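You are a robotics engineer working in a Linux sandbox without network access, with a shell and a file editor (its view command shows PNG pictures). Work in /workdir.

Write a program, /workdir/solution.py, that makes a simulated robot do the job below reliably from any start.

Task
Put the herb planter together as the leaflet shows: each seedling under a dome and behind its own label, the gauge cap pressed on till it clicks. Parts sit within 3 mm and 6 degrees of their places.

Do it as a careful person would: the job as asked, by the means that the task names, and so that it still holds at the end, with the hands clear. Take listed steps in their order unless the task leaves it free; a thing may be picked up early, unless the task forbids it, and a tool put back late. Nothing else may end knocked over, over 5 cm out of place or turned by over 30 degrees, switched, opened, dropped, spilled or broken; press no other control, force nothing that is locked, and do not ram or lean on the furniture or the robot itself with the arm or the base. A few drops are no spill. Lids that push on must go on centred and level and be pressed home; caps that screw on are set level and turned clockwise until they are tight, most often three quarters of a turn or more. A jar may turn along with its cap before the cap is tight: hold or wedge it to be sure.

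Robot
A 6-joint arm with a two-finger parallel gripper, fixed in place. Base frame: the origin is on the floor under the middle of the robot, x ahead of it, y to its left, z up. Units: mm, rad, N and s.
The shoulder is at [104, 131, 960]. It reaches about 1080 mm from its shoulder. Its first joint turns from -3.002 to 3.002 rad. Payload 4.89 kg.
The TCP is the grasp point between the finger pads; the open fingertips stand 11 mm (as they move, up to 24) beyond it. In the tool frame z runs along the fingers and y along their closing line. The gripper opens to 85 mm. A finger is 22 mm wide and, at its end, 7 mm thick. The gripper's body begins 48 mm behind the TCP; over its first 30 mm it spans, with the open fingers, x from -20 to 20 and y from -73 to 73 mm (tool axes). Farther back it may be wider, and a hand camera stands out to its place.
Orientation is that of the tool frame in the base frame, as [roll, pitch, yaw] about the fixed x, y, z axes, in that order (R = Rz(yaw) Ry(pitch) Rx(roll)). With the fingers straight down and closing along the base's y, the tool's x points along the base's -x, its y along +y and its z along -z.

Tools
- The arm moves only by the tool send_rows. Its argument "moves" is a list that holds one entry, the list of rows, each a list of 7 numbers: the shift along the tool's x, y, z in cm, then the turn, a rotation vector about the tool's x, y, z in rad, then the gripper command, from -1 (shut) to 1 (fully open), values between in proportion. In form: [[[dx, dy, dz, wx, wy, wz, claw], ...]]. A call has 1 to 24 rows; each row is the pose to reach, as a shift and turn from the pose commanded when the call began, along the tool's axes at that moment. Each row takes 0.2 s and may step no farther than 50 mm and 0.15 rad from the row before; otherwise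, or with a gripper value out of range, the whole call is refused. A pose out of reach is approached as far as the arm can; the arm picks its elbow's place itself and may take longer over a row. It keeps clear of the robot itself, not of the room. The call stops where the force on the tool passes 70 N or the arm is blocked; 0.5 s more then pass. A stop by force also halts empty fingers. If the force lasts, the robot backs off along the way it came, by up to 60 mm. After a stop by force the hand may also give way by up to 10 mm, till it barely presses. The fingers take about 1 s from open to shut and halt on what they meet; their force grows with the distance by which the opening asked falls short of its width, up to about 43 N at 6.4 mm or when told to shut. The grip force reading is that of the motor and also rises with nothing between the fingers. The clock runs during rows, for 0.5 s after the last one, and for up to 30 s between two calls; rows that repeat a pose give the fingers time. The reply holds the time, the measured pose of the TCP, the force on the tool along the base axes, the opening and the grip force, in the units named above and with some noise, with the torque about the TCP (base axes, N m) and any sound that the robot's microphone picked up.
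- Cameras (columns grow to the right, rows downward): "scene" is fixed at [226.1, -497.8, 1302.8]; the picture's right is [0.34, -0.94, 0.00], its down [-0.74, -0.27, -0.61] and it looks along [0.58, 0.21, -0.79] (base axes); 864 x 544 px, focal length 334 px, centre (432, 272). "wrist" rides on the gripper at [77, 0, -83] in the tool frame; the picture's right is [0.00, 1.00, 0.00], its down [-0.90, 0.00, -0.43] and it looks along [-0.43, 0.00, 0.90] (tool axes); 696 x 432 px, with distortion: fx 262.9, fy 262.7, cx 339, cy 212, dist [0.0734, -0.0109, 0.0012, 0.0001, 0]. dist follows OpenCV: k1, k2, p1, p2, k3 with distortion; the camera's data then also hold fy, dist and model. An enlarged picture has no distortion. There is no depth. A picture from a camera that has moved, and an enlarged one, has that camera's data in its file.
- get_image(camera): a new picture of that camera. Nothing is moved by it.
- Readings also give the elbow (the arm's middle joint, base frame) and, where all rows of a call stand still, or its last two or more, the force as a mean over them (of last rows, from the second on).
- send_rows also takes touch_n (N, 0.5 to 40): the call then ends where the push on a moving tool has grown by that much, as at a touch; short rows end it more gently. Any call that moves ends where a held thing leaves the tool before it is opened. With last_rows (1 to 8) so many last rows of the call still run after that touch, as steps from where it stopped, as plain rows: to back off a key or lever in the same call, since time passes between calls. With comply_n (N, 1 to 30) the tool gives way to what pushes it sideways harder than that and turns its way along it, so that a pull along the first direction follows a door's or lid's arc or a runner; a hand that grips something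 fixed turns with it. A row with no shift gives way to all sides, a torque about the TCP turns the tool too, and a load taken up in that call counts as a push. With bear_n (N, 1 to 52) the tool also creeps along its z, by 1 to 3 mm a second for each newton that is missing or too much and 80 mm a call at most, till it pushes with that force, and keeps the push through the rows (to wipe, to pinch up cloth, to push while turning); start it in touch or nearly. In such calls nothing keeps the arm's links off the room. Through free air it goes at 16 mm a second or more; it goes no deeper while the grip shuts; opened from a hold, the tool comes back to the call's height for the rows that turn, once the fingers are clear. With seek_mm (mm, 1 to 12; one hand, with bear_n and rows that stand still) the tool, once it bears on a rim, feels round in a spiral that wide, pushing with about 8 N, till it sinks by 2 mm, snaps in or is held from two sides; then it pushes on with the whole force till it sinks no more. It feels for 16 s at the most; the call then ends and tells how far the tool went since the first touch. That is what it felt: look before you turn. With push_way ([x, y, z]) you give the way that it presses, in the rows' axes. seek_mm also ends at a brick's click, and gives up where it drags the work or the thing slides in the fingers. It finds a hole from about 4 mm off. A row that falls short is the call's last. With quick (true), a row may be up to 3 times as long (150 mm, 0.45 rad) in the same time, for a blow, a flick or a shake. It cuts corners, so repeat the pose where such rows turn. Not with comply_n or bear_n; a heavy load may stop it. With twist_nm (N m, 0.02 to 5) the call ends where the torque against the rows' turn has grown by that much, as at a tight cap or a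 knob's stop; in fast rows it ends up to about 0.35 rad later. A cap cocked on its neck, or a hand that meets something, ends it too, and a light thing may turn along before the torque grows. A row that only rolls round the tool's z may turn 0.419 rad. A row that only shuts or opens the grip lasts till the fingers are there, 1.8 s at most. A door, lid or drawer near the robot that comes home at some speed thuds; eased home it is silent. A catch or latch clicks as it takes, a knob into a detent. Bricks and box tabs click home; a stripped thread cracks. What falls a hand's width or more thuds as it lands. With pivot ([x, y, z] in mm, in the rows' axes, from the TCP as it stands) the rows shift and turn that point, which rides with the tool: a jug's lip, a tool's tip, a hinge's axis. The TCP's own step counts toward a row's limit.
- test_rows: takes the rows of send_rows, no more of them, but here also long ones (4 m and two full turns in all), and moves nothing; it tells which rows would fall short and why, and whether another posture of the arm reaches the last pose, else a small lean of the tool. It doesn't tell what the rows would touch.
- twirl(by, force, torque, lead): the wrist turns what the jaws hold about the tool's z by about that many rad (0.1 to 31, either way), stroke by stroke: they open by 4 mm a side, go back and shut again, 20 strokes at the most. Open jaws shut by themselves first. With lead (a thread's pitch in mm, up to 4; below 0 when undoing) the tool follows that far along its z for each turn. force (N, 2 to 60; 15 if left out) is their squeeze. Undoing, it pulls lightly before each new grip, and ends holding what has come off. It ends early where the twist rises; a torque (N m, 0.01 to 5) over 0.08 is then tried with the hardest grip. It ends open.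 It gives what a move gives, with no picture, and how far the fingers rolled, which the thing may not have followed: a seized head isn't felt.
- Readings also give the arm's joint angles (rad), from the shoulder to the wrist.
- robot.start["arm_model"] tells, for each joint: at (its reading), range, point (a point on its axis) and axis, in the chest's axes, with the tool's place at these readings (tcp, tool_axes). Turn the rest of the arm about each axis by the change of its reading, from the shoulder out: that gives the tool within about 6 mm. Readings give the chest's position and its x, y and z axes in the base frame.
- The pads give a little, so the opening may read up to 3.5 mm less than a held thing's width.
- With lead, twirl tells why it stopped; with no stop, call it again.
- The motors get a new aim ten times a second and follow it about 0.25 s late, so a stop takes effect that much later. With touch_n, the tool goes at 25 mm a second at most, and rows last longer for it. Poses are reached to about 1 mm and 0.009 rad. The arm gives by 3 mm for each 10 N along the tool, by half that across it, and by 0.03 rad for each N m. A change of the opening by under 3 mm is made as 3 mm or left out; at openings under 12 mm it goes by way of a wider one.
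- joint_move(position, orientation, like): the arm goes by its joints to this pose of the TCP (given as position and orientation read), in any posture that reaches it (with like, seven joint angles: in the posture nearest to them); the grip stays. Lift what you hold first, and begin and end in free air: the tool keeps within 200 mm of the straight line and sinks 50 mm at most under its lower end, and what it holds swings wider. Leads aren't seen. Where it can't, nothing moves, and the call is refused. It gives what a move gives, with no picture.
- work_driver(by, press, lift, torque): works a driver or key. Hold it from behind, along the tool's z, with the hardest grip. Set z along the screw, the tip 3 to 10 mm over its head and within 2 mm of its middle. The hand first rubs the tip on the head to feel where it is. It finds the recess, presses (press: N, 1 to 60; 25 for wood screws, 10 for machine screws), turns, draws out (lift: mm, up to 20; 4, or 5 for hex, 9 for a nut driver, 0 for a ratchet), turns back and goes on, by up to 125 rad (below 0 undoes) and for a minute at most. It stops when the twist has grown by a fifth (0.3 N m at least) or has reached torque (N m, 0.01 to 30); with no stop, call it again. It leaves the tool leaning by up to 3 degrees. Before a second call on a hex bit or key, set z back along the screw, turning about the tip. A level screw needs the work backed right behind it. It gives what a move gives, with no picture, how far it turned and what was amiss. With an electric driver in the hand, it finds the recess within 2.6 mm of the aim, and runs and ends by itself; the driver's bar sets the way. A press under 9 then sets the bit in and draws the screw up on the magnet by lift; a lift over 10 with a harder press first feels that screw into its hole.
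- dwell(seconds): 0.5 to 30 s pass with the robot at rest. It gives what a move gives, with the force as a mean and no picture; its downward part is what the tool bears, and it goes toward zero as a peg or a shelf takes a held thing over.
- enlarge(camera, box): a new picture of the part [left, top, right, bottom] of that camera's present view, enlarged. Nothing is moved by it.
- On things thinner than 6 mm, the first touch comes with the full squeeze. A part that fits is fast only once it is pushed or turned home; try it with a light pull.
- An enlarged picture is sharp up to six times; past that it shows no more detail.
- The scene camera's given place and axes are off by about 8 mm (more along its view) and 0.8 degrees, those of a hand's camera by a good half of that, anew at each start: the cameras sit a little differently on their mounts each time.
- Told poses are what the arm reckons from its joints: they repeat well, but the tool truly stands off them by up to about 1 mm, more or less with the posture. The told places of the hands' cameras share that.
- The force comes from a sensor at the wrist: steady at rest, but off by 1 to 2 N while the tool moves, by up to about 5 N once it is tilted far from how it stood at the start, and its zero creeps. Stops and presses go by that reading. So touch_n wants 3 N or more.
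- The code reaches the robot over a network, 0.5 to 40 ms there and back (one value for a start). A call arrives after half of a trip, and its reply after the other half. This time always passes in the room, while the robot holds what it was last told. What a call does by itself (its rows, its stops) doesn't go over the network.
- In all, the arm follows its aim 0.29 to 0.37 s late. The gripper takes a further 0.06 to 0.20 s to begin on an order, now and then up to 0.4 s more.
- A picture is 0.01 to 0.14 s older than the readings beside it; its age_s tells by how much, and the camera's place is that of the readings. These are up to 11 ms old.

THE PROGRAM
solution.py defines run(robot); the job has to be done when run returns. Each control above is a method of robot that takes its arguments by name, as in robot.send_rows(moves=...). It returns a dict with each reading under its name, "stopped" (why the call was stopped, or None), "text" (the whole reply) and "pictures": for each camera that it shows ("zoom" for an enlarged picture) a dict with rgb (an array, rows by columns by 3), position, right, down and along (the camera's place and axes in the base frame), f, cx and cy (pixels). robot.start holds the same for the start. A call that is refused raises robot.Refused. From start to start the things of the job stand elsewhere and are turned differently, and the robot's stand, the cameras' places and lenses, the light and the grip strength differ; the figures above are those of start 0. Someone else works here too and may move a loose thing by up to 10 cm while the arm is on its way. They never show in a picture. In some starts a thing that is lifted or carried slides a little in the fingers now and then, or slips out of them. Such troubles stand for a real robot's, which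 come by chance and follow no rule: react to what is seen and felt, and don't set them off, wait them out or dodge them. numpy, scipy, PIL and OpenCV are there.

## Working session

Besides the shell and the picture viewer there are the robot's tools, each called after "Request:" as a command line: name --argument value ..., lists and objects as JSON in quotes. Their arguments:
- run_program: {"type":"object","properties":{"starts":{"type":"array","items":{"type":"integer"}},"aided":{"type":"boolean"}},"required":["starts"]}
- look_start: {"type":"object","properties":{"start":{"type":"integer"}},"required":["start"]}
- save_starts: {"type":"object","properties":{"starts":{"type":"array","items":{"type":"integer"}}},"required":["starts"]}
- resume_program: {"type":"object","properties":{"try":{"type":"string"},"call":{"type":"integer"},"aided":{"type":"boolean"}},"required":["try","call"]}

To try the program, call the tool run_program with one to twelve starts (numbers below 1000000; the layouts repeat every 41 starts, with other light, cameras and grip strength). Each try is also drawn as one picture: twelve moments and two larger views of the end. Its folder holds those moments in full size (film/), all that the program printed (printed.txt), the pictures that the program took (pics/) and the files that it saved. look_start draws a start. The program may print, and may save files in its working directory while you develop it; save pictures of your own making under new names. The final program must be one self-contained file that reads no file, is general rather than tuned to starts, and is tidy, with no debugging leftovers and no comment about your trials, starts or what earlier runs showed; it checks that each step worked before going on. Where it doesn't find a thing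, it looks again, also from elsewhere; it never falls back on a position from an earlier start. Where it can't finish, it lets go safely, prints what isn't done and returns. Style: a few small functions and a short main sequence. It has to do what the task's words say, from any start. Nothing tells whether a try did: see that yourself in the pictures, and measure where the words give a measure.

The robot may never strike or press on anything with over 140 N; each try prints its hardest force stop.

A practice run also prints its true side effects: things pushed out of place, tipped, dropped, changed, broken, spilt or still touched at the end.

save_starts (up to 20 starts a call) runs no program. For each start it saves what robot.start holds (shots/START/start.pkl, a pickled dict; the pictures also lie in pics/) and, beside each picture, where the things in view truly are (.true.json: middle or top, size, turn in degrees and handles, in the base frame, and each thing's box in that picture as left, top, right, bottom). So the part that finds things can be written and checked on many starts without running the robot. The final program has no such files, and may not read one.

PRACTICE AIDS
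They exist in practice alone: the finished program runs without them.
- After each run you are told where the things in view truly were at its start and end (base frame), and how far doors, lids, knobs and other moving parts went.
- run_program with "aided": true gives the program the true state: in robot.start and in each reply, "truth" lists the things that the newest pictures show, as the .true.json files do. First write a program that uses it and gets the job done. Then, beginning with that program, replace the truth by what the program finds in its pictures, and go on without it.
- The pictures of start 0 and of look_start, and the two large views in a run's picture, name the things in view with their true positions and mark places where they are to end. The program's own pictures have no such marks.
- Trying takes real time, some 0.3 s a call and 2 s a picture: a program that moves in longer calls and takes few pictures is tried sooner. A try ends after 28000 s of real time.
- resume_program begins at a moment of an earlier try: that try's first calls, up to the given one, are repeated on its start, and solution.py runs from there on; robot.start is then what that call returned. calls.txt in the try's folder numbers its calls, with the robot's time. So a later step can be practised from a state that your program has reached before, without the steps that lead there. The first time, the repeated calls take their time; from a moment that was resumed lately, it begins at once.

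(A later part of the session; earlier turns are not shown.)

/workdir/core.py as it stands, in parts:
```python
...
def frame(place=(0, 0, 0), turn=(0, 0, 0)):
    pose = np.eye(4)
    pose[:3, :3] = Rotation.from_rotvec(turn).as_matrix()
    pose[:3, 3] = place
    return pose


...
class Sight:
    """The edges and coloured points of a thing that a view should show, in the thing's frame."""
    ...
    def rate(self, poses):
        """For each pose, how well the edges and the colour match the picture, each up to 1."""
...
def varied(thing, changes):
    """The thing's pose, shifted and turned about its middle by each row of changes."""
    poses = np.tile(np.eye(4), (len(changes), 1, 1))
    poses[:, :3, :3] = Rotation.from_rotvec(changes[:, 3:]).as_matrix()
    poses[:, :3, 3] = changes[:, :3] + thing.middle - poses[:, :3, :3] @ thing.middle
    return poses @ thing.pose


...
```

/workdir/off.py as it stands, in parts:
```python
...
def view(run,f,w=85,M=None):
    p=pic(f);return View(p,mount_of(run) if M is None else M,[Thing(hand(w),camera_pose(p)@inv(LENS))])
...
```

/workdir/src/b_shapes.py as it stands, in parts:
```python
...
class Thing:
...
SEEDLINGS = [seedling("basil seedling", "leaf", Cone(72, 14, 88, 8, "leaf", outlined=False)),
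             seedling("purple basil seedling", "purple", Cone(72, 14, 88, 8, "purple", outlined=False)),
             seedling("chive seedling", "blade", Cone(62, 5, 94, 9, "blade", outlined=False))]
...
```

```bash
cd /workdir && cat src/f_bench.py src/g_job.py src/z_debug.py build.sh
```

```text
# ---------------------------------------------------------------- the robot at its table

class Bench:
    """The robot, what it knows to be on the table, and what it holds."""

    def __init__(self, robot):
        self.robot, self.arm = robot, Arm(robot)
        self.camera = robot.start["pictures"]["wrist"]
        self.lens = inv(self.arm.pose) @ camera_pose(self.camera)
        self.mount = np.eye(4)
        self.planter, self.fixtures, self.loose = [], [], []
        self.held = self.grasp = None

    @property
    def things(self):
        return self.planter + self.fixtures + self.loose

    def look(self, points, margin):
        """An enlarged picture of the hand camera that shows the points."""
        camera = self.camera
        local = apply(inv(self.arm.pose @ self.lens), points)
        depth = np.maximum(local[:, 2:], 30)
        squared = ((local[:, :2] / depth) ** 2).sum(axis=1, keepdims=True).clip(0, 2)
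        bent = 1 + camera["dist"][0] * squared + camera["dist"][1] * squared**2
        pixels = local[:, :2] / depth * bent * camera["f"] + (camera["cx"], camera["cy"])
        pad, size = margin * camera["f"] / depth.mean(), np.array(camera["rgb"].shape[1::-1])
        box = [*np.clip(pixels.min(axis=0) - pad, 0, size - 40), *np.clip(pixels.max(axis=0) + pad, 40, size)]
        picture = self.robot.enlarge(camera="wrist", box=[float(side) for side in box])["pictures"]["zoom"]
        blockers = [Thing(hand(self.arm.width), self.arm.pose)]
        if self.held:
            self.held.pose = self.arm.pose @ inv(self.grasp)
            blockers.append(self.held)
        return View(picture, self.mount, blockers)

    def look_from(self, target, reach, distance, side, slant, turn=0):
        self.travel(viewpoint(target, distance, side, slant, turn))
        return self.look(target + apply(spin(side + turn), rectangle(-reach, reach, -1.5 * reach, 1.5 * reach, 0)[:, 0]), 0)

    def travel(self, goal):
        """Takes the hand, and what it holds, to the goal without touching anything."""
        points = hull(hand(max(self.arm.width, self.arm.opening)))
        if self.held:
            points = np.vstack([points, apply(inv(self.grasp), hull(self.held.shape))])
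        floor = TABLE + (30 if self.held else 110)
        for corner in route(self.arm.aim, goal, points, self.things, floor) or [None]:
            if corner is None:
                raise Trouble("no free way was found")
            if abs(corner - self.arm.aim).max() > 0.5 or norm(turn_of(inv(corner) @ self.arm.aim)) > 0.01:
                self.move(corner)

    def move(self, goal, step=40, **options):
        if not self.arm.move(goal, step, **options):
            raise Trouble(f"the arm did not get through ({self.arm.reading['stopped']})")

    def rise(self, height):
        self.move(raised(self.arm.aim, self.arm.aim[2, 3] + height), step=12)

    def track(self, thing, view, shift=2.5):
        """Refits a thing that should be about where it was; Trouble if it is not there."""
        spread = on_level(shift, 0 if thing.shape.round and thing.pose[2, 2] > 0.8 else shift / thing.shape.size / 2)
        search(thing, [Sight(thing, view, self.things)], spread, rounds=4)
        refine([thing], [view], self.things, spread)
        if thing.match < 0.25:
            raise Trouble(f"the {thing.shape.name} is not where it was")


def find_anywhere(bench, shape):
    """Looks round the robot until a large thing shows."""
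    for bearing in np.array([-30, 0, -60, 30, 60, -90, 90]) * DEG:
        target = BASE * (1, 1, 0) + TABLE * Z + 630 * spin(bearing)[:3, 0]
        found = detect(shape, bench.look_from(target, 300, 520, bearing + np.pi, 0), [], shape.rests)
        if found and found[0].match > 0.5:
            return found[0]
    raise Trouble(f"the {shape.name} was not found")


def calibrate(bench):
    """Finds how the camera sits on the hand by looking at the deck from several sides."""
    for _ in range(3):
        deck, views, sightings = find_anywhere(bench, DECK), [], []
        side = heading(BASE - deck.middle)
        for distance, slant, turn in (330, 0, 0), (300, 12, 80), (240, 30, 0), (300, 12, -80), (250, -12, 0):
            view = bench.look_from(deck.middle, 150, distance, side, slant * DEG, turn * DEG)
            seen = Thing(DECK, deck.pose)
            search(seen, [Sight(seen, view, [])], on_level(10, 0.02))
            refine([seen], [view], [], np.diag([5, 5, 5, 0.01, 0.01, 0.02]))
            views.append(view)
            sightings.append(seen)
        mount, deck = fit_mount(views, sightings)
        if min(Sight(deck, view, []).match(deck.pose) for view in views) > 0.5:
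            bench.mount = mount
            return
    raise Trouble("the camera could not be calibrated")


def find_all(shape, views, others, rests):
    """The things of that shape on which the views agree, best first."""
    found = distinct([thing for view in views for thing in detect(shape, view, others, rests) if thing.match > 0.25])
    for thing in found:
        showing = [view for view in views if Sight(thing, view, others).shown > 0.6]
        if showing:
            refine([thing], showing, others, on_level(3, 0 if shape.round and thing.pose[2, 2] > 0.8 else 0.05))
        thing.match *= min(1, 0.4 + 0.3 * len(showing))
    return [thing for thing in distinct(found) if thing.match > 0.25]


def find_leaflet(trough, views):
    """The leaflet that stands behind the trough and faces it, as a list of one or none."""
    def behind(leaflet):
        pose = inv(trough.pose) @ leaflet.pose
        return abs(pose[0, 3]) < 350 and 60 < pose[1, 3] < 400 and pose[0, 0] > 0.8

    guessed = [Thing(LEAFLET, pose) for view in views for pose in guesses(LEAFLET, view, LEAFLET.rests[0])]
    leaflets = list(filter(behind, guessed))[:24]
    for leaflet in leaflets:
        showing = [view for view in views if Sight(leaflet, view, []).shown > 0.3] or views
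        search(leaflet, [Sight(leaflet, view, []) for view in showing], on_level(25, 0.1), rounds=7)
        refine([leaflet], showing, [], on_level(10, 0.05), reaches=(6, 3, 1.5))
    return distinct(leaflets)[:1]


def survey(bench, wanted):
    """Looks over the whole table and finds the planter, the leaflet and the parts still wanted."""
    trough = bench.planter[0] if bench.planter else find_anywhere(bench, TROUGH)
    if trough.pose[:3, 1] @ (trough.middle - BASE) < 0:
        trough.pose = trough.pose @ spin(np.pi)
    front = heading(-trough.pose[:3, 1])
    spots = [(x, y, 30) for row, y in enumerate((-150, 30, 210)) for x in (380, 120, -140, -400)[::1 - row % 2 * 2]]
    views = [bench.look_from(spot, 180, 410, front, 20 * DEG) for spot in apply(trough.pose, np.array(spots))]
    bench.planter = bench.planter or [trough]
    for found in find_all(TROUGH, views, bench.planter[1:], TROUGH.rests)[:1]:
        moved = found.pose @ spin(np.pi * (found.pose[:3, 1] @ trough.pose[:3, 1] < 0)) @ inv(trough.pose)
        for thing in bench.planter:
            thing.pose = moved @ thing.pose
    bench.fixtures = bench.fixtures or find_leaflet(trough, views)
    bench.loose = []
    candidates = [thing for shape in dict.fromkeys(wanted) for thing in find_all(shape, views, bench.things, shape.rests)]
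    for thing in sorted(candidates, key=lambda t: -t.match + max(0, norm(t.middle - trough.middle) - 550) / 500):
        needed = wanted.count(thing.shape) > sum(other.shape is thing.shape for other in bench.loose)
        if needed and all(other.distance(thing.middle) > 12 for other in bench.loose):
            if thing.shape in LABELS and thing.pose[:3, 1] @ trough.pose[:3, 1] < 0:
                thing.pose = thing.pose @ spin(np.pi)
            bench.loose.append(thing)


# ---------------------------------------------------------------- the job

@dataclass
class Step:
    """A part, the earlier part that takes it, and its seat in that part's frame.

    The part hovers `hover` over its seat, meets the opening at `entry`, has `play` sideways there,
    and is let go `drop` over its seat.
    """
    shape: Shape
    host: int
    seat: tuple
    hover: float
    entry: float
    play: float
    drop: float = 0


STEPS = ([Step(DECK, 0, (0, 0, 58), 25, 11, 2.5)]
         + [Step(POT, 1, (x, HOLE_Y, -41), 66, 46, 4, drop=2) for x in POT_XS]
         + [Step(shape, 2 + k, (0, 0, 4), 64, 54, 3, drop=11) for k, shape in enumerate(SEEDLINGS)]
         + [Step(TUBE, 1, (GAUGE_X, HOLE_Y, -52), 66, 57, 0.9), Step(FLOAT, 8, (0, 0, 5), 92, 83, 2.5),
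            Step(CAP, 8, (0, 0, 81), 38, 7, 0.9)]
         + [Step(DOME, 2 + k, (0, 0, 50), 62, 8, 2) for k in range(3)]
         + [Step(shape, 1, (x, SLOT_Y, 6), 24, 14, 1.2) for x, shape in zip(POT_XS, LABELS)])


def seat_of(bench, step):
    return bench.planter[step.host].pose @ frame(step.seat)


def pick(bench, step):
    """Takes the step's part from the table."""
    arm, grip = bench.arm, step.shape.grip
    parts = [thing for thing in bench.loose if thing.shape is step.shape]
    if not parts:
        raise Trouble(f"the {step.shape.name} was not found")
    part = min(parts, key=lambda thing: norm(thing.middle - seat_of(bench, step)[:3, 3]))
    grasp = best_grasp(part, shifted(seat_of(bench, step), step.drop * Z), bench.things)
    arm.opening = grip.wide
    tips = apply(part.pose @ grasp, fingertip(grip.width) * Z)[2]
    above = apply(part.pose, part.shape.skin)[:, 2].max() + 18 - tips
    bench.travel(raised(part.pose @ grasp, (part.pose @ grasp)[2, 3] + max(above, TABLE + 135 - tips)))
    bench.track(part, bench.look(apply(part.pose, part.shape.skin), 40), shift=4)
    bench.move(shifted(part.pose @ grasp, above * Z), step=20)
    bench.track(part, bench.look(apply(part.pose, part.shape.skin), 10))
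    bench.move(shifted(part.pose @ grasp, (above - 4) * Z))
    bench.move(part.pose @ grasp, step=4, touch_n=4)
    arm.grip(grip.squeeze)
    if abs(arm.width - grip.width) > 3:
        arm.grip(grip.wide)
        raise Trouble(f"the fingers missed the {step.shape.name}")
    bench.loose.remove(part)
    bench.held, bench.grasp = part, grasp
    bench.rise(48)


def measure_hold(bench, view):
    """Finds how the held part truly sits between the fingers."""
    part, tool = bench.held, bench.arm.pose
    arm_to_middle = part.middle - apply(tool, fingertip(bench.arm.width) * Z - 6 * Z)
    shifts = [tool[:3, 0], 0.3 * tool[:3, 1], 2 * Z]
    turns = [0.008 * tool[:3, 0], 0.03 * tool[:3, 1], 0.008 * tool[:3, 2]]
    spread = np.array([[*shift, 0, 0, 0] for shift in shifts] + [[*np.cross(turn, arm_to_middle), *turn] for turn in turns])
    search(part, [Sight(part, view, [])], spread, rounds=5)
    refine([part], [view], [], spread)
    if part.match < 0.2:
        raise Trouble(f"the {part.shape.name} is not seen in the hand")
    bench.grasp = inv(part.pose) @ tool


def offsets(play):
    """Places to try for an opening: its measured middle, then two rings around it."""
    return [np.zeros(3)] + [play * size * spin(2 * np.pi * k / count)[:3, 0]
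                            for size, count in ((1, 6), (1.9, 10)) for k in range(count)]


def insert(bench, step):
    """Puts the held part into its seat, trying around the opening wherever it lands on the rim."""
    arm, part, host = bench.arm, bench.held, bench.planter[step.host]
    cost, seating = best_seating(part.shape, bench.grasp, shifted(seat_of(bench, step), step.drop * Z), bench.things)
    if cost == np.inf:
        raise Trouble(f"the {part.shape.name} cannot be seated as it is held")
    turn = spin(heading((inv(host.pose) @ seating)[:3, 0]))
    aside = -75 * host.pose[:3, 1] if part.shape is DECK else 0
    bench.travel(shifted(seat_of(bench, step), step.hover * Z + aside) @ turn @ bench.grasp)
    opening = apply(seat_of(bench, step), ring(step.entry, 25)[:, 0])
    view = bench.look(np.vstack([apply(arm.pose @ inv(bench.grasp), part.shape.skin), opening]), 8)
    measure_hold(bench, view)
    bench.track(host, view if host.shape.round else bench.look(apply(host.pose, host.shape.skin), 10), shift=1.5)
    seated = seat_of(bench, step) @ turn @ bench.grasp
    for offset in offsets(step.play):
        bench.move(shifted(seated, offset + (step.hover - 2 if not offset.any() else step.entry + 3) * Z))
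        touched = not arm.move(shifted(seated, offset + (step.drop or -2.5) * Z), step=2, touch_n=4)
        if abs(arm.width - part.shape.grip.width) > 3:
            raise Trouble(f"the {part.shape.name} left the fingers")
        if not touched or arm.pose[2, 3] - seated[2, 3] < step.drop + 3:
            return seat_of(bench, step) @ turn
        bench.move(shifted(seated, offset + (step.entry + 3) * Z), step=10)
    raise Trouble(f"the {part.shape.name} does not go in")


def release(bench, pose):
    part, grip = bench.held, bench.held.shape.grip
    bench.arm.grip(grip.width + grip.slack)
    part.pose, bench.held = pose, None
    bench.planter.append(part)
    bench.rise(grip.length + 50)
    bench.track(part, bench.look(apply(part.pose, part.shape.skin), 10), shift=1.5)


def press_cap(bench, cap):
    """Presses the cap down with the shut fingers until it clicks."""
    arm = bench.arm
    top = apply(cap.pose, 54 * Z)
    tool = frame(top + fingertip(0) * Z) @ spin(heading(bench.planter[0].pose[:3, 0])) @ leaning(0)
    arm.grip(0)
    bench.travel(shifted(tool, 20 * Z))
    arm.move(shifted(tool, -10 * Z), step=2, touch_n=4)
    for _ in range(30):
        arm.send([shifted(arm.aim, -1.5 * Z)] * 2)
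        print(arm.reading["text"].replace("\n", " ")[:400])
        if arm.reading["ft_force"][2] > 50:
            break
    bench.rise(80)


def run(robot):
    bench = Bench(robot)
    calibrate(bench)
    survey(bench, [step.shape for step in STEPS])
    for number, step in enumerate(STEPS):
        pick(bench, step)
        release(bench, insert(bench, step))
        if step.shape is CAP:
            press_cap(bench, bench.planter[-1])


# ---- practice only
import time, pickle, traceback
np.set_printoptions(precision=1, suppress=True, linewidth=200)
_N = [0]
def _draw(view, things, others, name):
    im = np.clip(view.image, 0, 255).astype(np.uint8).copy()
    for t in things:
        for u, v in view.pixels(apply(t.pose, Sight(t, view, others).edges[:, 0])):
            if abs(u) < 5000 and abs(v) < 5000: cv2.circle(im, (int(round(u)), int(round(v))), 1, (255, 0, 255), -1)
    _N[0] += 1; cv2.imwrite('d%03d_%s.jpg' % (_N[0], name.replace(' ', '_')), im[..., ::-1])
def _wrap(owner, name, after):
    old = getattr(owner, name) if not isinstance(owner, dict) else owner[name]
    def new(*a, **k):
        pre = after(None, None, *a, **k); t0 = time.time()
        try: r = old(*a, **k)
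        except Trouble as e:
            after('err', (pre, e, time.time() - t0), *a, **k); raise
        after('ok', (pre, r, time.time() - t0), *a, **k); return r
    if isinstance(owner, dict): owner[name] = new
    else: setattr(owner, name, new)
def _track(st, x, bench, thing, view, **k):
    if st is None: return thing.pose
    print('   track', thing.shape.name, thing.pose[:3, 3], 'moved', (thing.pose - x[0])[:3, 3], 'm%.2f' % thing.match, '#%d' % (_N[0] + 1), '' if st == 'ok' else 'FAIL')
    _draw(view, [thing], bench.things, thing.shape.name)
_wrap(Bench, 'track', _track)
def _hold(st, x, bench, view):
    if st is None: return bench.held.pose
    d = bench.held.pose @ inv(x[0]); R = bench.arm.pose[:3, :3]
    print('   hold foot(tool)', (bench.held.pose - x[0])[:3, 3] @ R, 'turn', turn_of(d) @ R / DEG, 'm%.2f' % bench.held.match, 'w', bench.arm.width, '#%d' % (_N[0] + 1), '' if st == 'ok' else 'FAIL')
    _draw(view, [bench.held], [], 'held')
_wrap(globals(), 'measure_hold', _hold)
def _survey(st, x, bench, *a):
    if st is None: return
    print('survey %.0fs' % x[2], 'mount', bench.mount[:3, 3], turn_of(bench.mount) * 1000)
    for t in bench.things: print('   ', t.shape.name, t.middle, round(heading(t.pose[:3, 0]) / DEG), 'lying' * bool(t.pose[2, 2] < .8), '%.2f' % t.match)
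_wrap(globals(), 'survey', _survey)
def _pick(st, x, bench, step):
    if st is None: print('PICK', step.shape.name, 'call', _C[0], 't', bench.arm.reading['time_s']); return
    if st == 'ok': print('   tilt %.0f roll %.2f w %.1f f %.1f' % (np.arcsin(bench.grasp[2, 0]) / DEG, posture(bench.arm.pose).roll, bench.arm.width, bench.arm.reading['finger_force']))
    else: print('   TROUBLE', x[1])
_wrap(globals(), 'pick', _pick)
def _insert(st, x, bench, step):
    if st is None: print('  INSERT call', _C[0]); return
    if st == 'ok': print('   in at', (bench.arm.pose @ inv(bench.grasp) - x[1])[:3, 3], 'seat', x[1][:3, 3], bench.arm.reading['ft_force'])
    else: print('   TROUBLE', x[1])
_wrap(globals(), 'insert', _insert)
_C = [0]
class _Robot:
    def __init__(s, r): s.r = r; s.start = r.start; s.Refused = r.Refused
    def __getattr__(s, n):
        def f(**k):
            _C[0] += 1; r = getattr(s.r, n)(**k)
            if r['stopped']: print('      [%d] stop:' % _C[0], str(r['stopped'])[:60], np.array(r['position']), r['ft_force'], r['gripper_width'])
            for l in r['text'].split('\n'):
                if 'sound' in l or 'heard' in l: print('      [%d]' % _C[0], l)
            return r
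        return f
_run = run
def run(robot):
    try: _run(_Robot(robot))
    except Exception: print(traceback.format_exc()[-900:])
cat src/a_geometry.py src/b_shapes.py src/c_arm.py src/d_vision.py src/e_plan.py src/f_bench.py src/g_job.py > core.py
if [ "$1" = final ]; then cp core.py solution.py; else cat core.py src/z_debug.py > solution.py; fi
```

Request:
run_program --starts '[1]'

```text
start 1: the program ran to its end; ended at 356 s after 221 calls; force stops 0; side effects: none; picture: runs/016_start1/film.png
truly, at the start (base frame, mm): planter deck middle [501.0, -230.0, 750.0], turned -133.0 degrees; planter pot middle [1098.0, -183.0, 769.0], turned -127.0 degrees; basil seedling middle [838.0, -71.0, 791.0], turned -145.0 degrees; basil label middle [419.0, -628.0, 774.0], turned -121.0 degrees; seedling dome middle [448.0, -430.0, 777.0], turned -123.0 degrees; planter pot middle [677.0, -94.0, 769.0], turned 153.0 degrees; purple basil seedling middle [779.0, -112.0, 791.0], turned -145.0 degrees; purple basil label middle [497.0, -500.0, 774.0], turned -121.0 degrees; seedling dome middle [346.0, -487.0, 777.0], turned -133.0 degrees; planter pot middle [962.0, -140.0, 769.0], turned -19.0 degrees; chive seedling middle [898.0, -30.0, 794.0], turned -145.0 degrees; chive label middle [458.0, -564.0, 774.0], turned -121.0 degrees; seedling dome middle [284.0, -587.0, 777.0], turned 171.0 degrees; gauge tube middle [527.0, -559.0, 794.0], turned -121.0 degrees; gauge float middle [485.0, -627.0, 803.0], turned -121.0 degrees; gauge cap middle [331.0, -360.0, 767.0], turned -107.0 degrees
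truly, at the end (base frame, mm): planter deck middle [632.0, -321.0, 808.0], turned -135.0 degrees; planter pot middle [616.0, -360.0, 786.0], turned -113.0 degrees; basil seedling middle [715.0, -257.0, 807.0], turned -174.0 degrees; basil label middle [419.0, -628.0, 774.0], turned -121.0 degrees; seedling dome middle [448.0, -430.0, 777.0], turned -123.0 degrees; planter pot middle [716.0, -257.0, 786.0], turned 129.0 degrees; purple basil seedling middle [666.0, -309.0, 807.0], turned -154.0 degrees; purple basil label middle [497.0, -500.0, 774.0], turned -121.0 degrees; seedling dome middle [346.0, -487.0, 777.0], turned -133.0 degrees; planter pot middle [665.0, -309.0, 786.0], turned -6.0 degrees; chive seedling middle [597.0, -339.0, 834.0], turned -163.0 degrees; chive label middle [458.0, -564.0, 774.0], turned -121.0 degrees; seedling dome middle [284.0, -587.0, 777.0], turned 171.0 degrees; gauge tube middle [527.0, -559.0, 794.0], turned -121.0 degrees; gauge float middle [485.0, -627.0, 803.0], turned -121.0 degrees; gauge cap middle [331.0, -360.0, 767.0], turned -107.0 degrees
6 -254.2  761. ] moved [-3.5  2.1  0. ] m0.70 #25 
PICK purple basil seedling call 170 t 272.1
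   track purple basil seedling [ 777.9 -110.7  745. ] moved [-1.1  0.2  0. ] m0.58 #26 
   track purple basil seedling [ 777.9 -110.8  745. ] moved [ 0.  -0.1  0. ] m0.59 #27 
   tilt 5 roll 0.01 w 31.3 f 2.4
  INSERT call 178
   hold foot(tool) [7.7 0.6 1.4] turn [-0.1  5.3 -0.2] m0.37 w 31.3 #28 
   track pot [ 663.3 -308.7  757. ] moved [0.7 0.  0. ] m0.84 #29 
      [184] stop: stopped in row 13: the force on the tool changed by as much  [ 665.7 -311.1  874.8] [0.3, 0.4, -0.3] 30.8
      [187] stop: stopped in row 10: the force on the tool changed by as much  [ 669.7 -311.2  874.3] [0.4, -0.2, -0.7] 30.8
      [190] stop: stopped in row 12: the force on the tool changed by as much  [ 666.7 -308.8  870.4] [-0.1, -0.3, -0.3] 30.8
   in at [-1.6  3.1 10.8] seat [ 663.3 -308.7  761. ] [0.4, 0.1, -0.3]
   track purple basil seedling [ 664.9 -308.3  761. ] moved [1.6 0.4 0. ] m0.63 #30 
PICK chive seedling call 197 t 315.6
   track chive seedling [897.8 -29.2 745. ] moved [ 0.7 -0.3  0. ] m0.59 #31 
   track chive seedling [891.8 -26.3 745. ] moved [-6.1  2.9  0. ] m0.34 #32 
   tilt 5 roll -0.02 w 30.0 f 0.9
  INSERT call 205
   hold foot(tool) [6.7 0.8 0.7] turn [-0.3  5.7  0.6] m0.38 w 30.0 #33 
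   track pot [ 612.9 -358.6  757. ] moved [0.8 0.  0. ] m0.84 #34 
      [211] stop: stopped in row 12: the force on the tool changed by as much  [ 613.6 -359.9  872.6] [0.4, 0.4, -0.5] 30.0
      [214] stop: stopped in row 10: the force on the tool changed by as much  [ 616.6 -360.6  874.1] [-0.2, 0.1, 0.0] 30.0
   in at [ 1.8  2.9 11.1] seat [ 612.9 -358.6  761. ] [0.1, 0.6, 0.4]
   track chive seedling [ 616.  -356.7  761. ] moved [3.2 2.  0. ] m0.00 #35 FAIL
Traceback (most recent call last):
  File "solution.py", line 1075, in run
    try: _run(_Robot(robot))
         ~~~~^^^^^^^^^^^^^^^
  File "solution.py", line 1011, in run
    release(bench, insert(bench, step))
    ~~~~~~~^^^^^^^^^^^^^^^^^^^^^^^^^^^^
  File "solution.py", line 986, in release
    bench.track(part, bench.look(apply(part.pose, part.shape.skin), 10), shift=1.5)
    ~~~~~~~~~~~^^^^^^^^^^^^^^^^^^^^^^^^^^^^^^^^^^^^^^^^^^^^^^^^^^^^^^^^^^^^^^^^^^^^
  File "solution.py", line 1030, in new
    try: r = old(*a, **k)
             ~~~^^^^^^^^^
  File "solution.py", line 796, in track
    raise Trouble(f"the {thing.shape.name} is not where it was")
<run_path>.Trouble: the chive seedling is not where it was
```

```bash
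cd /workdir && cat runs/016_start1/printed.txt | cut -c1-190 | head -90; cat sheet.py; ls runs/016_start1
```

```text
survey 89s mount [ 1.   4.2 -4.6] [2.6 0.4 4.1]
    trough [ 632.1 -321.   774.6] -135  0.84
    leaflet [ 860.5 -568.9  852.6] -130  0.74
    deck [ 500.7 -229.8  750. ] -133  0.80
    pot [1097.6 -181.7  769. ] 0  0.77
    pot [676.8 -93.6 769. ] 0  0.72
    gauge tube [ 526.8 -557.9  794. ] 0  0.72
    pot [ 961.  -139.3  769. ] 0  0.71
    gauge cap [ 331.  -359.6  766.8] 0  0.66
    purple basil label [ 496.7 -498.9  774. ] -119  0.59
    basil seedling [838.2 -70.2 789. ] 0  0.54
    gauge float [ 485.4 -626.7  802.8] 0  0.54
    dome [ 345.7 -485.7  777.2] 0  0.52
    purple basil seedling [ 779.1 -110.9  789. ] 0  0.52
    dome [ 447.4 -429.5  777.2] 0  0.52
    basil label [ 419.  -627.4  774. ] -121  0.52
    dome [ 283.7 -585.9  777.2] 0  0.51
    chive seedling [897.1 -28.9 792. ] 0  0.51
    chive label [ 457.6 -563.3  774. ] -120  0.50
PICK deck call 38 t 50.2
   track deck [ 500.7 -229.3  740. ] moved [-0.   0.4  0. ] m0.76 #1 
   track deck [ 500.8 -229.4  740. ] moved [ 0.1 -0.1  0. ] m0.75 #2 
   tilt 0 roll -1.55 w 14.0 f 28.6
  INSERT call 46
   hold foot(tool) [0.2 0.3 0.1] turn [ 0.4 -0.2 -0.1] m0.74 w 14.0 #3 
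   track trough [ 635.2 -317.6  740. ] moved [3.1 3.4 0. ] m0.60 #4 
      [53] stop: stopped in row 9: the force on the tool changed by as much a [ 613.7 -287.6  840.4] [-0.5, 0.2, -1.6] 14.0
      [56] stop: stopped in row 5: the force on the tool changed by as much a [ 615.5 -287.2  840.4] [-0.5, 0.4, -2.1] 14.0
      [59] stop: stopped in row 7: the force on the tool changed by as much a [ 614.7 -286.7  836. ] [-0.2, -0.1, 0.9] 14.0
      [62] stop: stopped in row 6: the force on the tool changed by as much a [ 612.6 -286.9  838.3] [1.7, -2.2, -2.1] 14.0
      [65] stop: stopped in row 8: the force on the tool changed by as much a [ 610.7 -288.5  835.7] [0.1, -1.2, -1.0] 14.0
      [68] stop: stopped in row 8: the force on the tool changed by as much a [ 611.3 -290.3  834.9] [-0.3, -0.2, -0.5] 14.0
      [71] stop: stopped in row 5: the force on the tool changed by as much a [ 614.8 -289.3  841.4] [-1.7, 1.7, -1.8] 14.0
      [74] stop: stopped in row 5: the force on the tool changed by as much a [ 618.7 -289.6  841.2] [-0.1, 0.5, 0.4] 14.0
      [77] stop: stopped in row 5: the force on the tool changed by as much a [ 616.9 -285.   839.6] [0.1, -0.1, -1.4] 14.0
      [80] stop: stopped in row 7: the force on the tool changed by as much a [ 615.1 -283.5  836.9] [0.7, -0.8, -0.4] 14.0
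      [83] stop: stopped in row 4: the force on the tool changed by as much a [ 611.4 -284.4  842.1] [0.9, 0.1, -1.3] 14.0
      [86] stop: stopped in row 4: the force on the tool changed by as much a [ 609.  -284.9  842.4] [0.2, 0.1, -1.2] 14.0
      [89] stop: stopped in row 4: the force on the tool changed by as much a [ 608.6 -288.2  841.1] [0.3, 0.5, -0.3] 14.0
      [92] stop: stopped in row 10: the force on the tool changed by as much  [ 609.5 -291.1  829.7] [-0.1, 0.2, 0.5] 14.0
   in at [-3.8 -3.3 -0.4] seat [ 635.2 -317.6  798. ] [-0.1, 0.2, 0.5]
   track deck [ 631.6 -320.8  798. ] moved [-3.7 -3.2  0. ] m0.74 #5 
PICK pot call 95 t 153.5
   track pot [676.7 -93.  740. ] moved [-0.1  0.6  0. ] m0.76 #6 
   track pot [676.6 -93.  740. ] moved [-0. -0.  0.] m0.69 #7 
   tilt 0 roll -0.02 w 52.1 f 16.8
  INSERT call 103
   hold foot(tool) [-1.4  0.7  2.7] turn [ 0.2 -0.4  0.3] m0.73 w 52.1 #8 
   track deck [ 632.  -320.9  798. ] moved [ 0.4 -0.2  0. ] m0.72 #9 
   in at [0.4 0.  2. ] seat [ 715.2 -257.   757. ] [0.1, -0.3, 0.4]
   track pot [ 714.9 -256.1  757. ] moved [-0.3  0.9  0. ] m0.75 #10 
PICK pot call 114 t 183.0
   track pot [ 961.5 -139.6  740. ] moved [ 0.5 -0.3  0. ] m0.77 #11 
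   track pot [ 961.2 -139.1  740. ] moved [-0.3  0.5  0. ] m0.72 #12 
   tilt -5 roll 0.05 w 52.4 f 17.4
  INSERT call 122
   hold foot(tool) [-2.5  1.4  2.2] turn [-0.3 -0.5 -0.3] m0.71 w 52.4 #13 
   track deck [ 631.5 -320.7  798. ] moved [-0.4  0.2  0. ] m0.76 #14 
   in at [0.3 0.3 1.8] seat [ 664.  -307.9  757. ] [-0.2, -0.4, -0.1]
   track pot [ 662.6 -308.7  757. ] moved [-1.4 -0.8  0. ] m0.75 #15 
PICK pot call 133 t 212.0
   track pot [1097.8 -181.9  740. ] moved [ 0.2 -0.2  0. ] m0.74 #16 
   track pot [1097.6 -182.   740. ] moved [-0.2 -0.1  0. ] m0.71 #17 
   tilt -40 roll 0.05 w 52.1 f 17.0
  INSERT call 141
   hold foot(tool) [-1.9  1.4  2.2] turn [-0.2 -0.4  1.1] m0.58 w 52.1 #18 
   track deck [ 631.5 -320.4  798. ] moved [0.  0.3 0. ] m0.73 #19 
   in at [ 0.5 -0.6  1.8] seat [ 613.4 -358.7  757. ] [-1.1, 0.6, 0.4]
   track pot [ 612.1 -358.7  757. ] moved [-1.3  0.   0. ] m0.73 #20 
PICK basil seedling call 152 t 242.8
   track basil seedling [838.4 -70.  745. ] moved [0.2 0.2 0. ] m0.56 #21 
   track basil seedling [838.2 -69.9 745. ] moved [-0.2  0.1  0. ] m0.49 #22 
   tilt 5 roll -0.08 w 30.8 f 2.2
  INSERT call 160
   hold foot(tool) [-1.6 -1.1  0.5] turn [ 1.1 -1.3  0.4] m0.32 w 30.8 #23 
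   track pot [ 715.1 -256.3  757. ] moved [ 0.1 -0.2  0. ] m0.82 #24 
   in at [-0.  -0.3 11.2] seat [ 715.1 -256.3  761. ] [0.6, -0.1, -0.2]
   track basil seedling [ 711.6 -254.2  761. ] moved [-3.5  2.1  0. ] m0.70 #25 
PICK purple basil seedling call 170 t 272.1
   track purple basil seedling [ 777.9 -110.7  745. ] moved [-1.1  0.2  0. ] m0.58 #26 
   track purple basil seedling [ 777.9 -110.8  745. ] moved [ 0.  -0.1  0. ] m0.59 #27 
   tilt 5 roll 0.01 w 31.3 f 2.4
  INSERT call 178
   hold foot(tool) [7.7 0.6 1.4] turn [-0.1  5.3 -0.2] m0.37 w 31.3 #28 
   track pot [ 663.3 -308.7  757. ] moved [0.7 0.  0. ] m0.84 #29 
      [184] stop: stopped in row 13: the force on the tool changed by as much  [ 665.7 -311.1  874.8] [0.3, 0.4, -0.3] 30.8
      [187] stop: stopped in row 10: the force on the tool changed by as much  [ 669.7 -311.2  874.3] [0.4, -0.2, -0.7] 30.8
      [190] stop: stopped in row 12: the force on the tool changed by as much  [ 666.7 -308.8  870.4] [-0.1, -0.3, -0.3] 30.8
   in at [-1.6  3.1 10.8] seat [ 663.3 -308.7  761. ] [0.4, 0.1, -0.3]
   track purple basil seedling [ 664.9 -308.3  761. ] moved [1.6 0.4 0. ] m0.63 #30 
import sys,cv2,numpy as np
def sheet(files,out,cols=2,scale=1.0,label=True):
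    ims=[]
    for f in files:
        im=cv2.imread(f)
        if scale!=1: im=cv2.resize(im,None,fx=scale,fy=scale,interpolation=cv2.INTER_AREA if scale<1 else cv2.INTER_CUBIC)
        if label: cv2.putText(im,f.split('/')[-1],(5,15),0,0.5,(0,255,255),1)
        ims.append(im)
    h=max(i.shape[0] for i in ims);w=max(i.shape[1] for i in ims)
    rows=(len(ims)+cols-1)//cols
    M=np.zeros((rows*h,cols*w,3),np.uint8)
    for k,i in enumerate(ims):
        M[k//cols*h:k//cols*h+i.shape[0],k%cols*w:k%cols*w+i.shape[1]]=i
    cv2.imwrite(out,M)
if __name__=='__main__':
    sheet(sys.argv[4:],sys.argv[1],int(sys.argv[2]),float(sys.argv[3]))
calls.txt
d001_deck.jpg
d002_deck.jpg
d003_held.jpg
d004_trough.jpg
d005_deck.jpg
d006_pot.jpg
d007_pot.jpg
d008_held.jpg
d009_deck.jpg
d010_pot.jpg
d011_pot.jpg
d012_pot.jpg
d013_held.jpg
d014_deck.jpg
d015_pot.jpg
d016_pot.jpg
d017_pot.jpg
d018_held.jpg
d019_deck.jpg
d020_pot.jpg
d021_basil_seedling.jpg
d022_basil_seedling.jpg
d023_held.jpg
d024_pot.jpg
d025_basil_seedling.jpg
d026_purple_basil_seedling.jpg
d027_purple_basil_seedling.jpg
d028_held.jpg
d029_pot.jpg
d030_purple_basil_seedling.jpg
d031_chive_seedling.jpg
d032_chive_seedling.jpg
d033_held.jpg
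d034_pot.jpg
d035_chive_seedling.jpg
film
film.png
pics
printed.txt
solution.py
```

```bash
cd /workdir && R=runs/016_start1; python sheet.py tmp/a.png 4 0.55 $R/d003* $R/d004* $R/d008* $R/d022* $R/d023* $R/d025* $R/d027* $R/d028* $R/d030* $R/d032* $R/d033* $R/d035*; python -c "
import cv2;print(cv2.imread('tmp/a.png').shape)"
```

```text
(717, 1532, 3)
```

View /workdir/tmp/a.png

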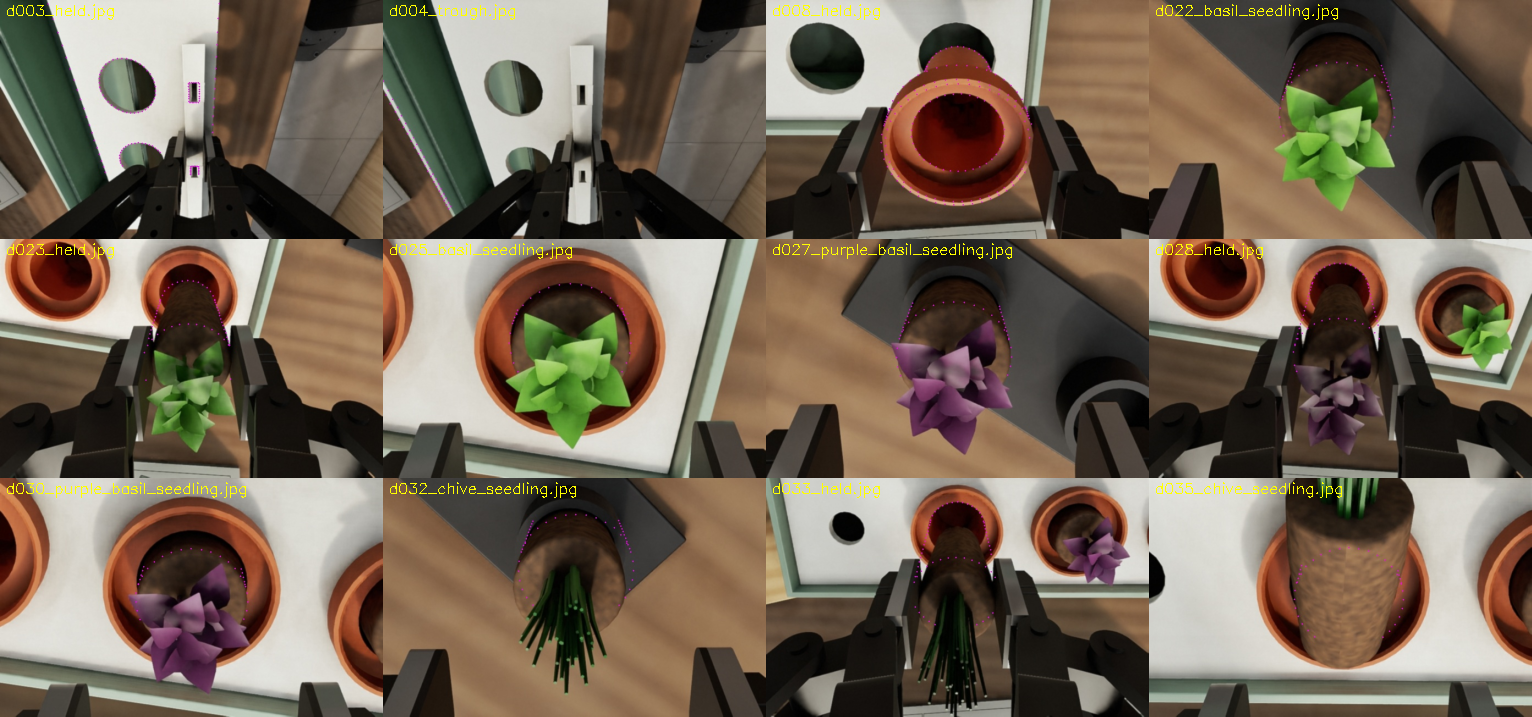

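```bash
cd /workdir; R=runs/016_start1; cat off.py; ls $R/pics | grep png | tr '\n' ' '; sed -n '168,200p' $R/calls.txt | cut -c1-110
```

```text
from vt import *
import json,re
def pic(f):
    p=json.load(open(f[:-4]+'.json'));p['rgb']=cv2.imread(f)[...,::-1];return p
def mount_of(run):
    m=re.search(r'mount \[(.*?)\] \[(.*?)\]',open(run+'/printed.txt').read());return frame(np.fromstring(m[1],sep=' '),np.fromstring(m[2],sep=' ')/1000)
LENS=np.eye(4);LENS[:3]=np.array([[0,1,0],[-.9026,0,-.4305],[-.4305,0,.9026],[77,0,-83]]).T
def view(run,f,w=85,M=None):
    p=pic(f);return View(p,mount_of(run) if M is None else M,[Thing(hand(w),camera_pose(p)@inv(LENS))])
def zooms(run): return sorted(glob.glob(run+'/pics/*zoom.png'))
def crop(v,things,others=(),mm=70,out=260):
    t=things[0];c=v.pixels(t.middle);r=mm*v.focal/norm(t.middle-v.pose[:3,3]);k=out/2/r
    A=np.float32([[k,0,out/2-k*c[0]],[0,k,out/2-k*c[1]]]);im=cv2.warpAffine(np.clip(v.image,0,255).astype(np.uint8),A,(out,out),flags=cv2.INTER_CUBIC)
    for t in things:
        S=Sight(t,v,list(others))
        for P,col in ((S.edges[:,0],(255,0,255)),(S.paint,(0,255,255))):
            for u,w in v.pixels(apply(t.pose,P))*k+A[:,2]: cv2.circle(im,(int(np.clip(u,-9,999)),int(np.clip(w,-9,999))),1,col,-1)
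    return im
000_scene.png 000_wrist.png 002_zoom.png 005_zoom.png 007_zoom.png 010_zoom.png 012_zoom.png 015_zoom.png 017_zoom.png 020_zoom.png 022_zoom.png 024_zoom.png 027_zoom.png 029_zoom.png 031_zoom.png 034_zoom.png 036_zoom.png 038_zoom.png 041_zoom.png 043_zoom.png 045_zoom.png 048_zoom.png 050_zoom.png 060_zoom.png 061_zoom.png 113_zoom.png 116_zoom.png 118_zoom.png 127_zoom.png 128_zoom.png 135_zoom.png 138_zoom.png 140_zoom.png 149_zoom.png 150_zoom.png 157_zoom.png 159_zoom.png 161_zoom.png 170_zoom.png 171_zoom.png 178_zoom.png 180_zoom.png 182_zoom.png 191_zoom.png 198_zoom.png 200_zoom.png 202_zoom.png 211_zoom.png 228_zoom.png 230_zoom.png 232_zoom.png 241_zoom.png 254_zoom.png 168 270.0 s send_rows
169 272.1 s send_rows
170 272.1 s enlarge
171 275.1 s send_rows
172 275.1 s enlarge
173 276.5 s send_rows
174 276.5 s enlarge
175 277.6 s send_rows
176 281.5 s send_rows
177 282.8 s send_rows
178 284.4 s send_rows
179 285.9 s send_rows
180 288.0 s send_rows
181 289.2 s send_rows
182 289.2 s enlarge
183 290.5 s send_rows
184 293.5 s send_rows
185 294.8 s send_rows
186 295.9 s send_rows
187 298.4 s send_rows
188 299.7 s send_rows
189 300.8 s send_rows
190 303.7 s send_rows
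191 305.0 s send_rows
192 306.1 s send_rows
193 310.7 s send_rows
194 312.4 s send_rows
195 313.5 s send_rows
196 315.6 s send_rows
197 315.6 s enlarge
198 319.8 s send_rows
199 319.8 s enlarge
200 321.0 s send_rows
```

```bash
cd /workdir && R=runs/016_start1/pics; python sheet.py tmp/a.png 2 1 $R/182_zoom.png $R/202_zoom.png $R/232_zoom.png $R/211_zoom.png
```

```text
(no output)
```

View /workdir/tmp/a.png

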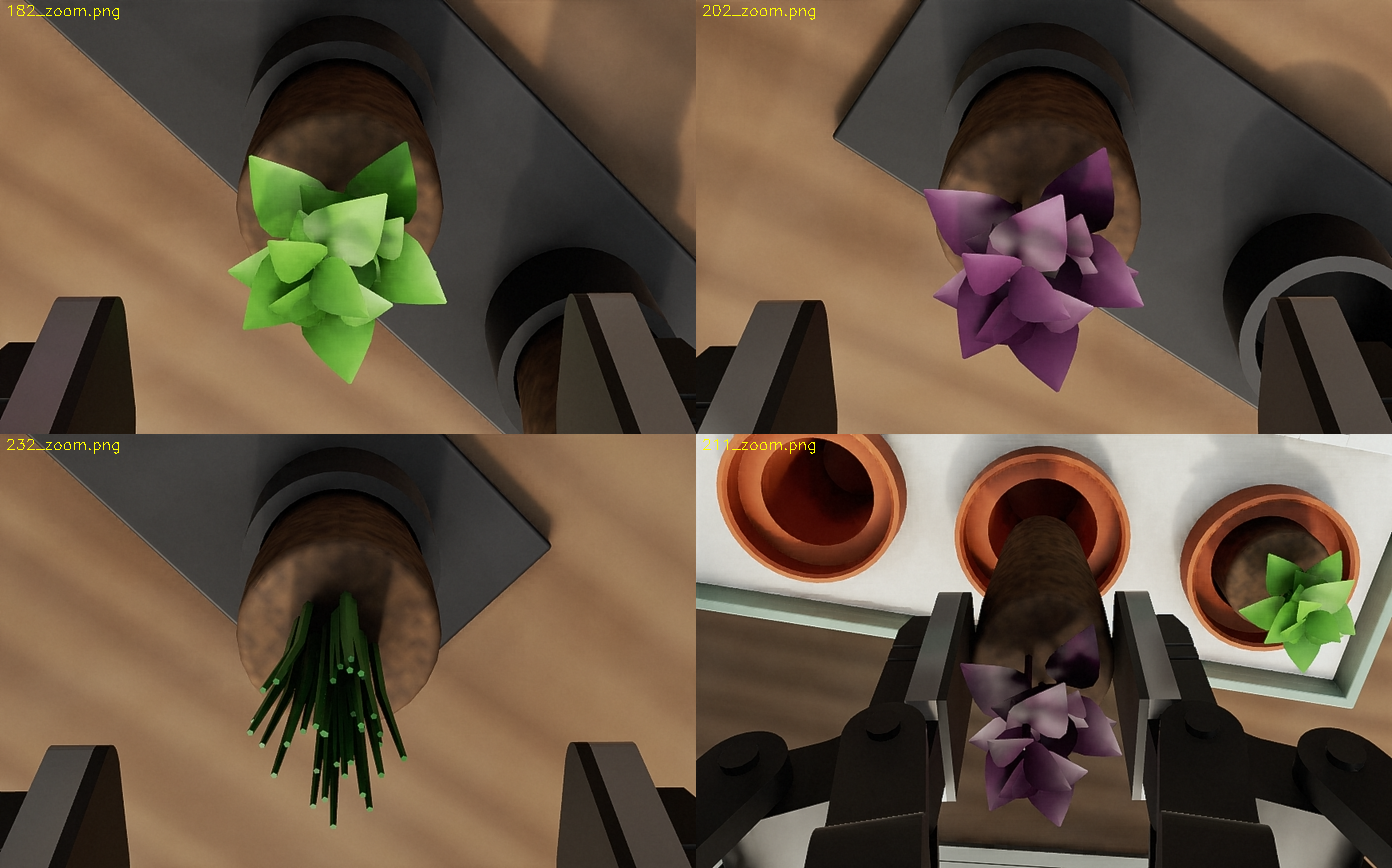

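```bash
cd /workdir && cat > t1.py <<'E'
from off import *
R='runs/016_start1';np.set_printoptions(precision=2,suppress=True,linewidth=200)
for k,fs,xy in ((0,(180,182),(838.2,-70.2)),(1,(200,202),(778.3,-110.9)),(2,(230,232),(897.7,-29.2))):
  for f in fs:
    v=view(R,f'{R}/pics/{f}_zoom.png',50);t=Thing(SEEDLINGS[k],frame((*xy,745)));S=Sight(t,v,[])
    g=np.array([(x,y,0,0,0,0) for x in np.arange(-9,9.1,.5) for y in np.arange(-9,9.1,.5)])
    e,c=S.rate(varied(t,g));i=e.argmax();j=(e+c).argmax();far=norm(g,axis=1)>3
    print(k,f,len(S.edges),'edge best',g[i,:2],'%.2f'%e[i],'far best %.2f'%e[far].max(),'| e+c',g[j,:2],'%.2f %.2f'%(e[j],c[j]),'c0 %.2f'%c[i])
E
python t1.py
```

```text
0 180 44 edge best [-0.5  0. ] 0.62 far best 0.43 | e+c [ 1.  -0.5] 0.54 0.85 c0 0.70
0 182 43 edge best [-0.5  0. ] 0.56 far best 0.36 | e+c [ 0.5 -0.5] 0.50 0.79 c0 0.64
1 200 44 edge best [0.5 0. ] 0.61 far best 0.41 | e+c [ 1. -1.] 0.55 0.81 c0 0.73
1 202 43 edge best [0. 0.] 0.60 far best 0.36 | e+c [0. 0.] 0.60 0.72 c0 0.72
2 230 48 edge best [-0.5  0. ] 0.60 far best 0.38 | e+c [-5.   2.5] 0.38 0.92 c0 0.64
2 232 48 edge best [-1.  0.] 0.57 far best 0.33 | e+c [-2.5  1. ] 0.37 0.84 c0 0.44
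```

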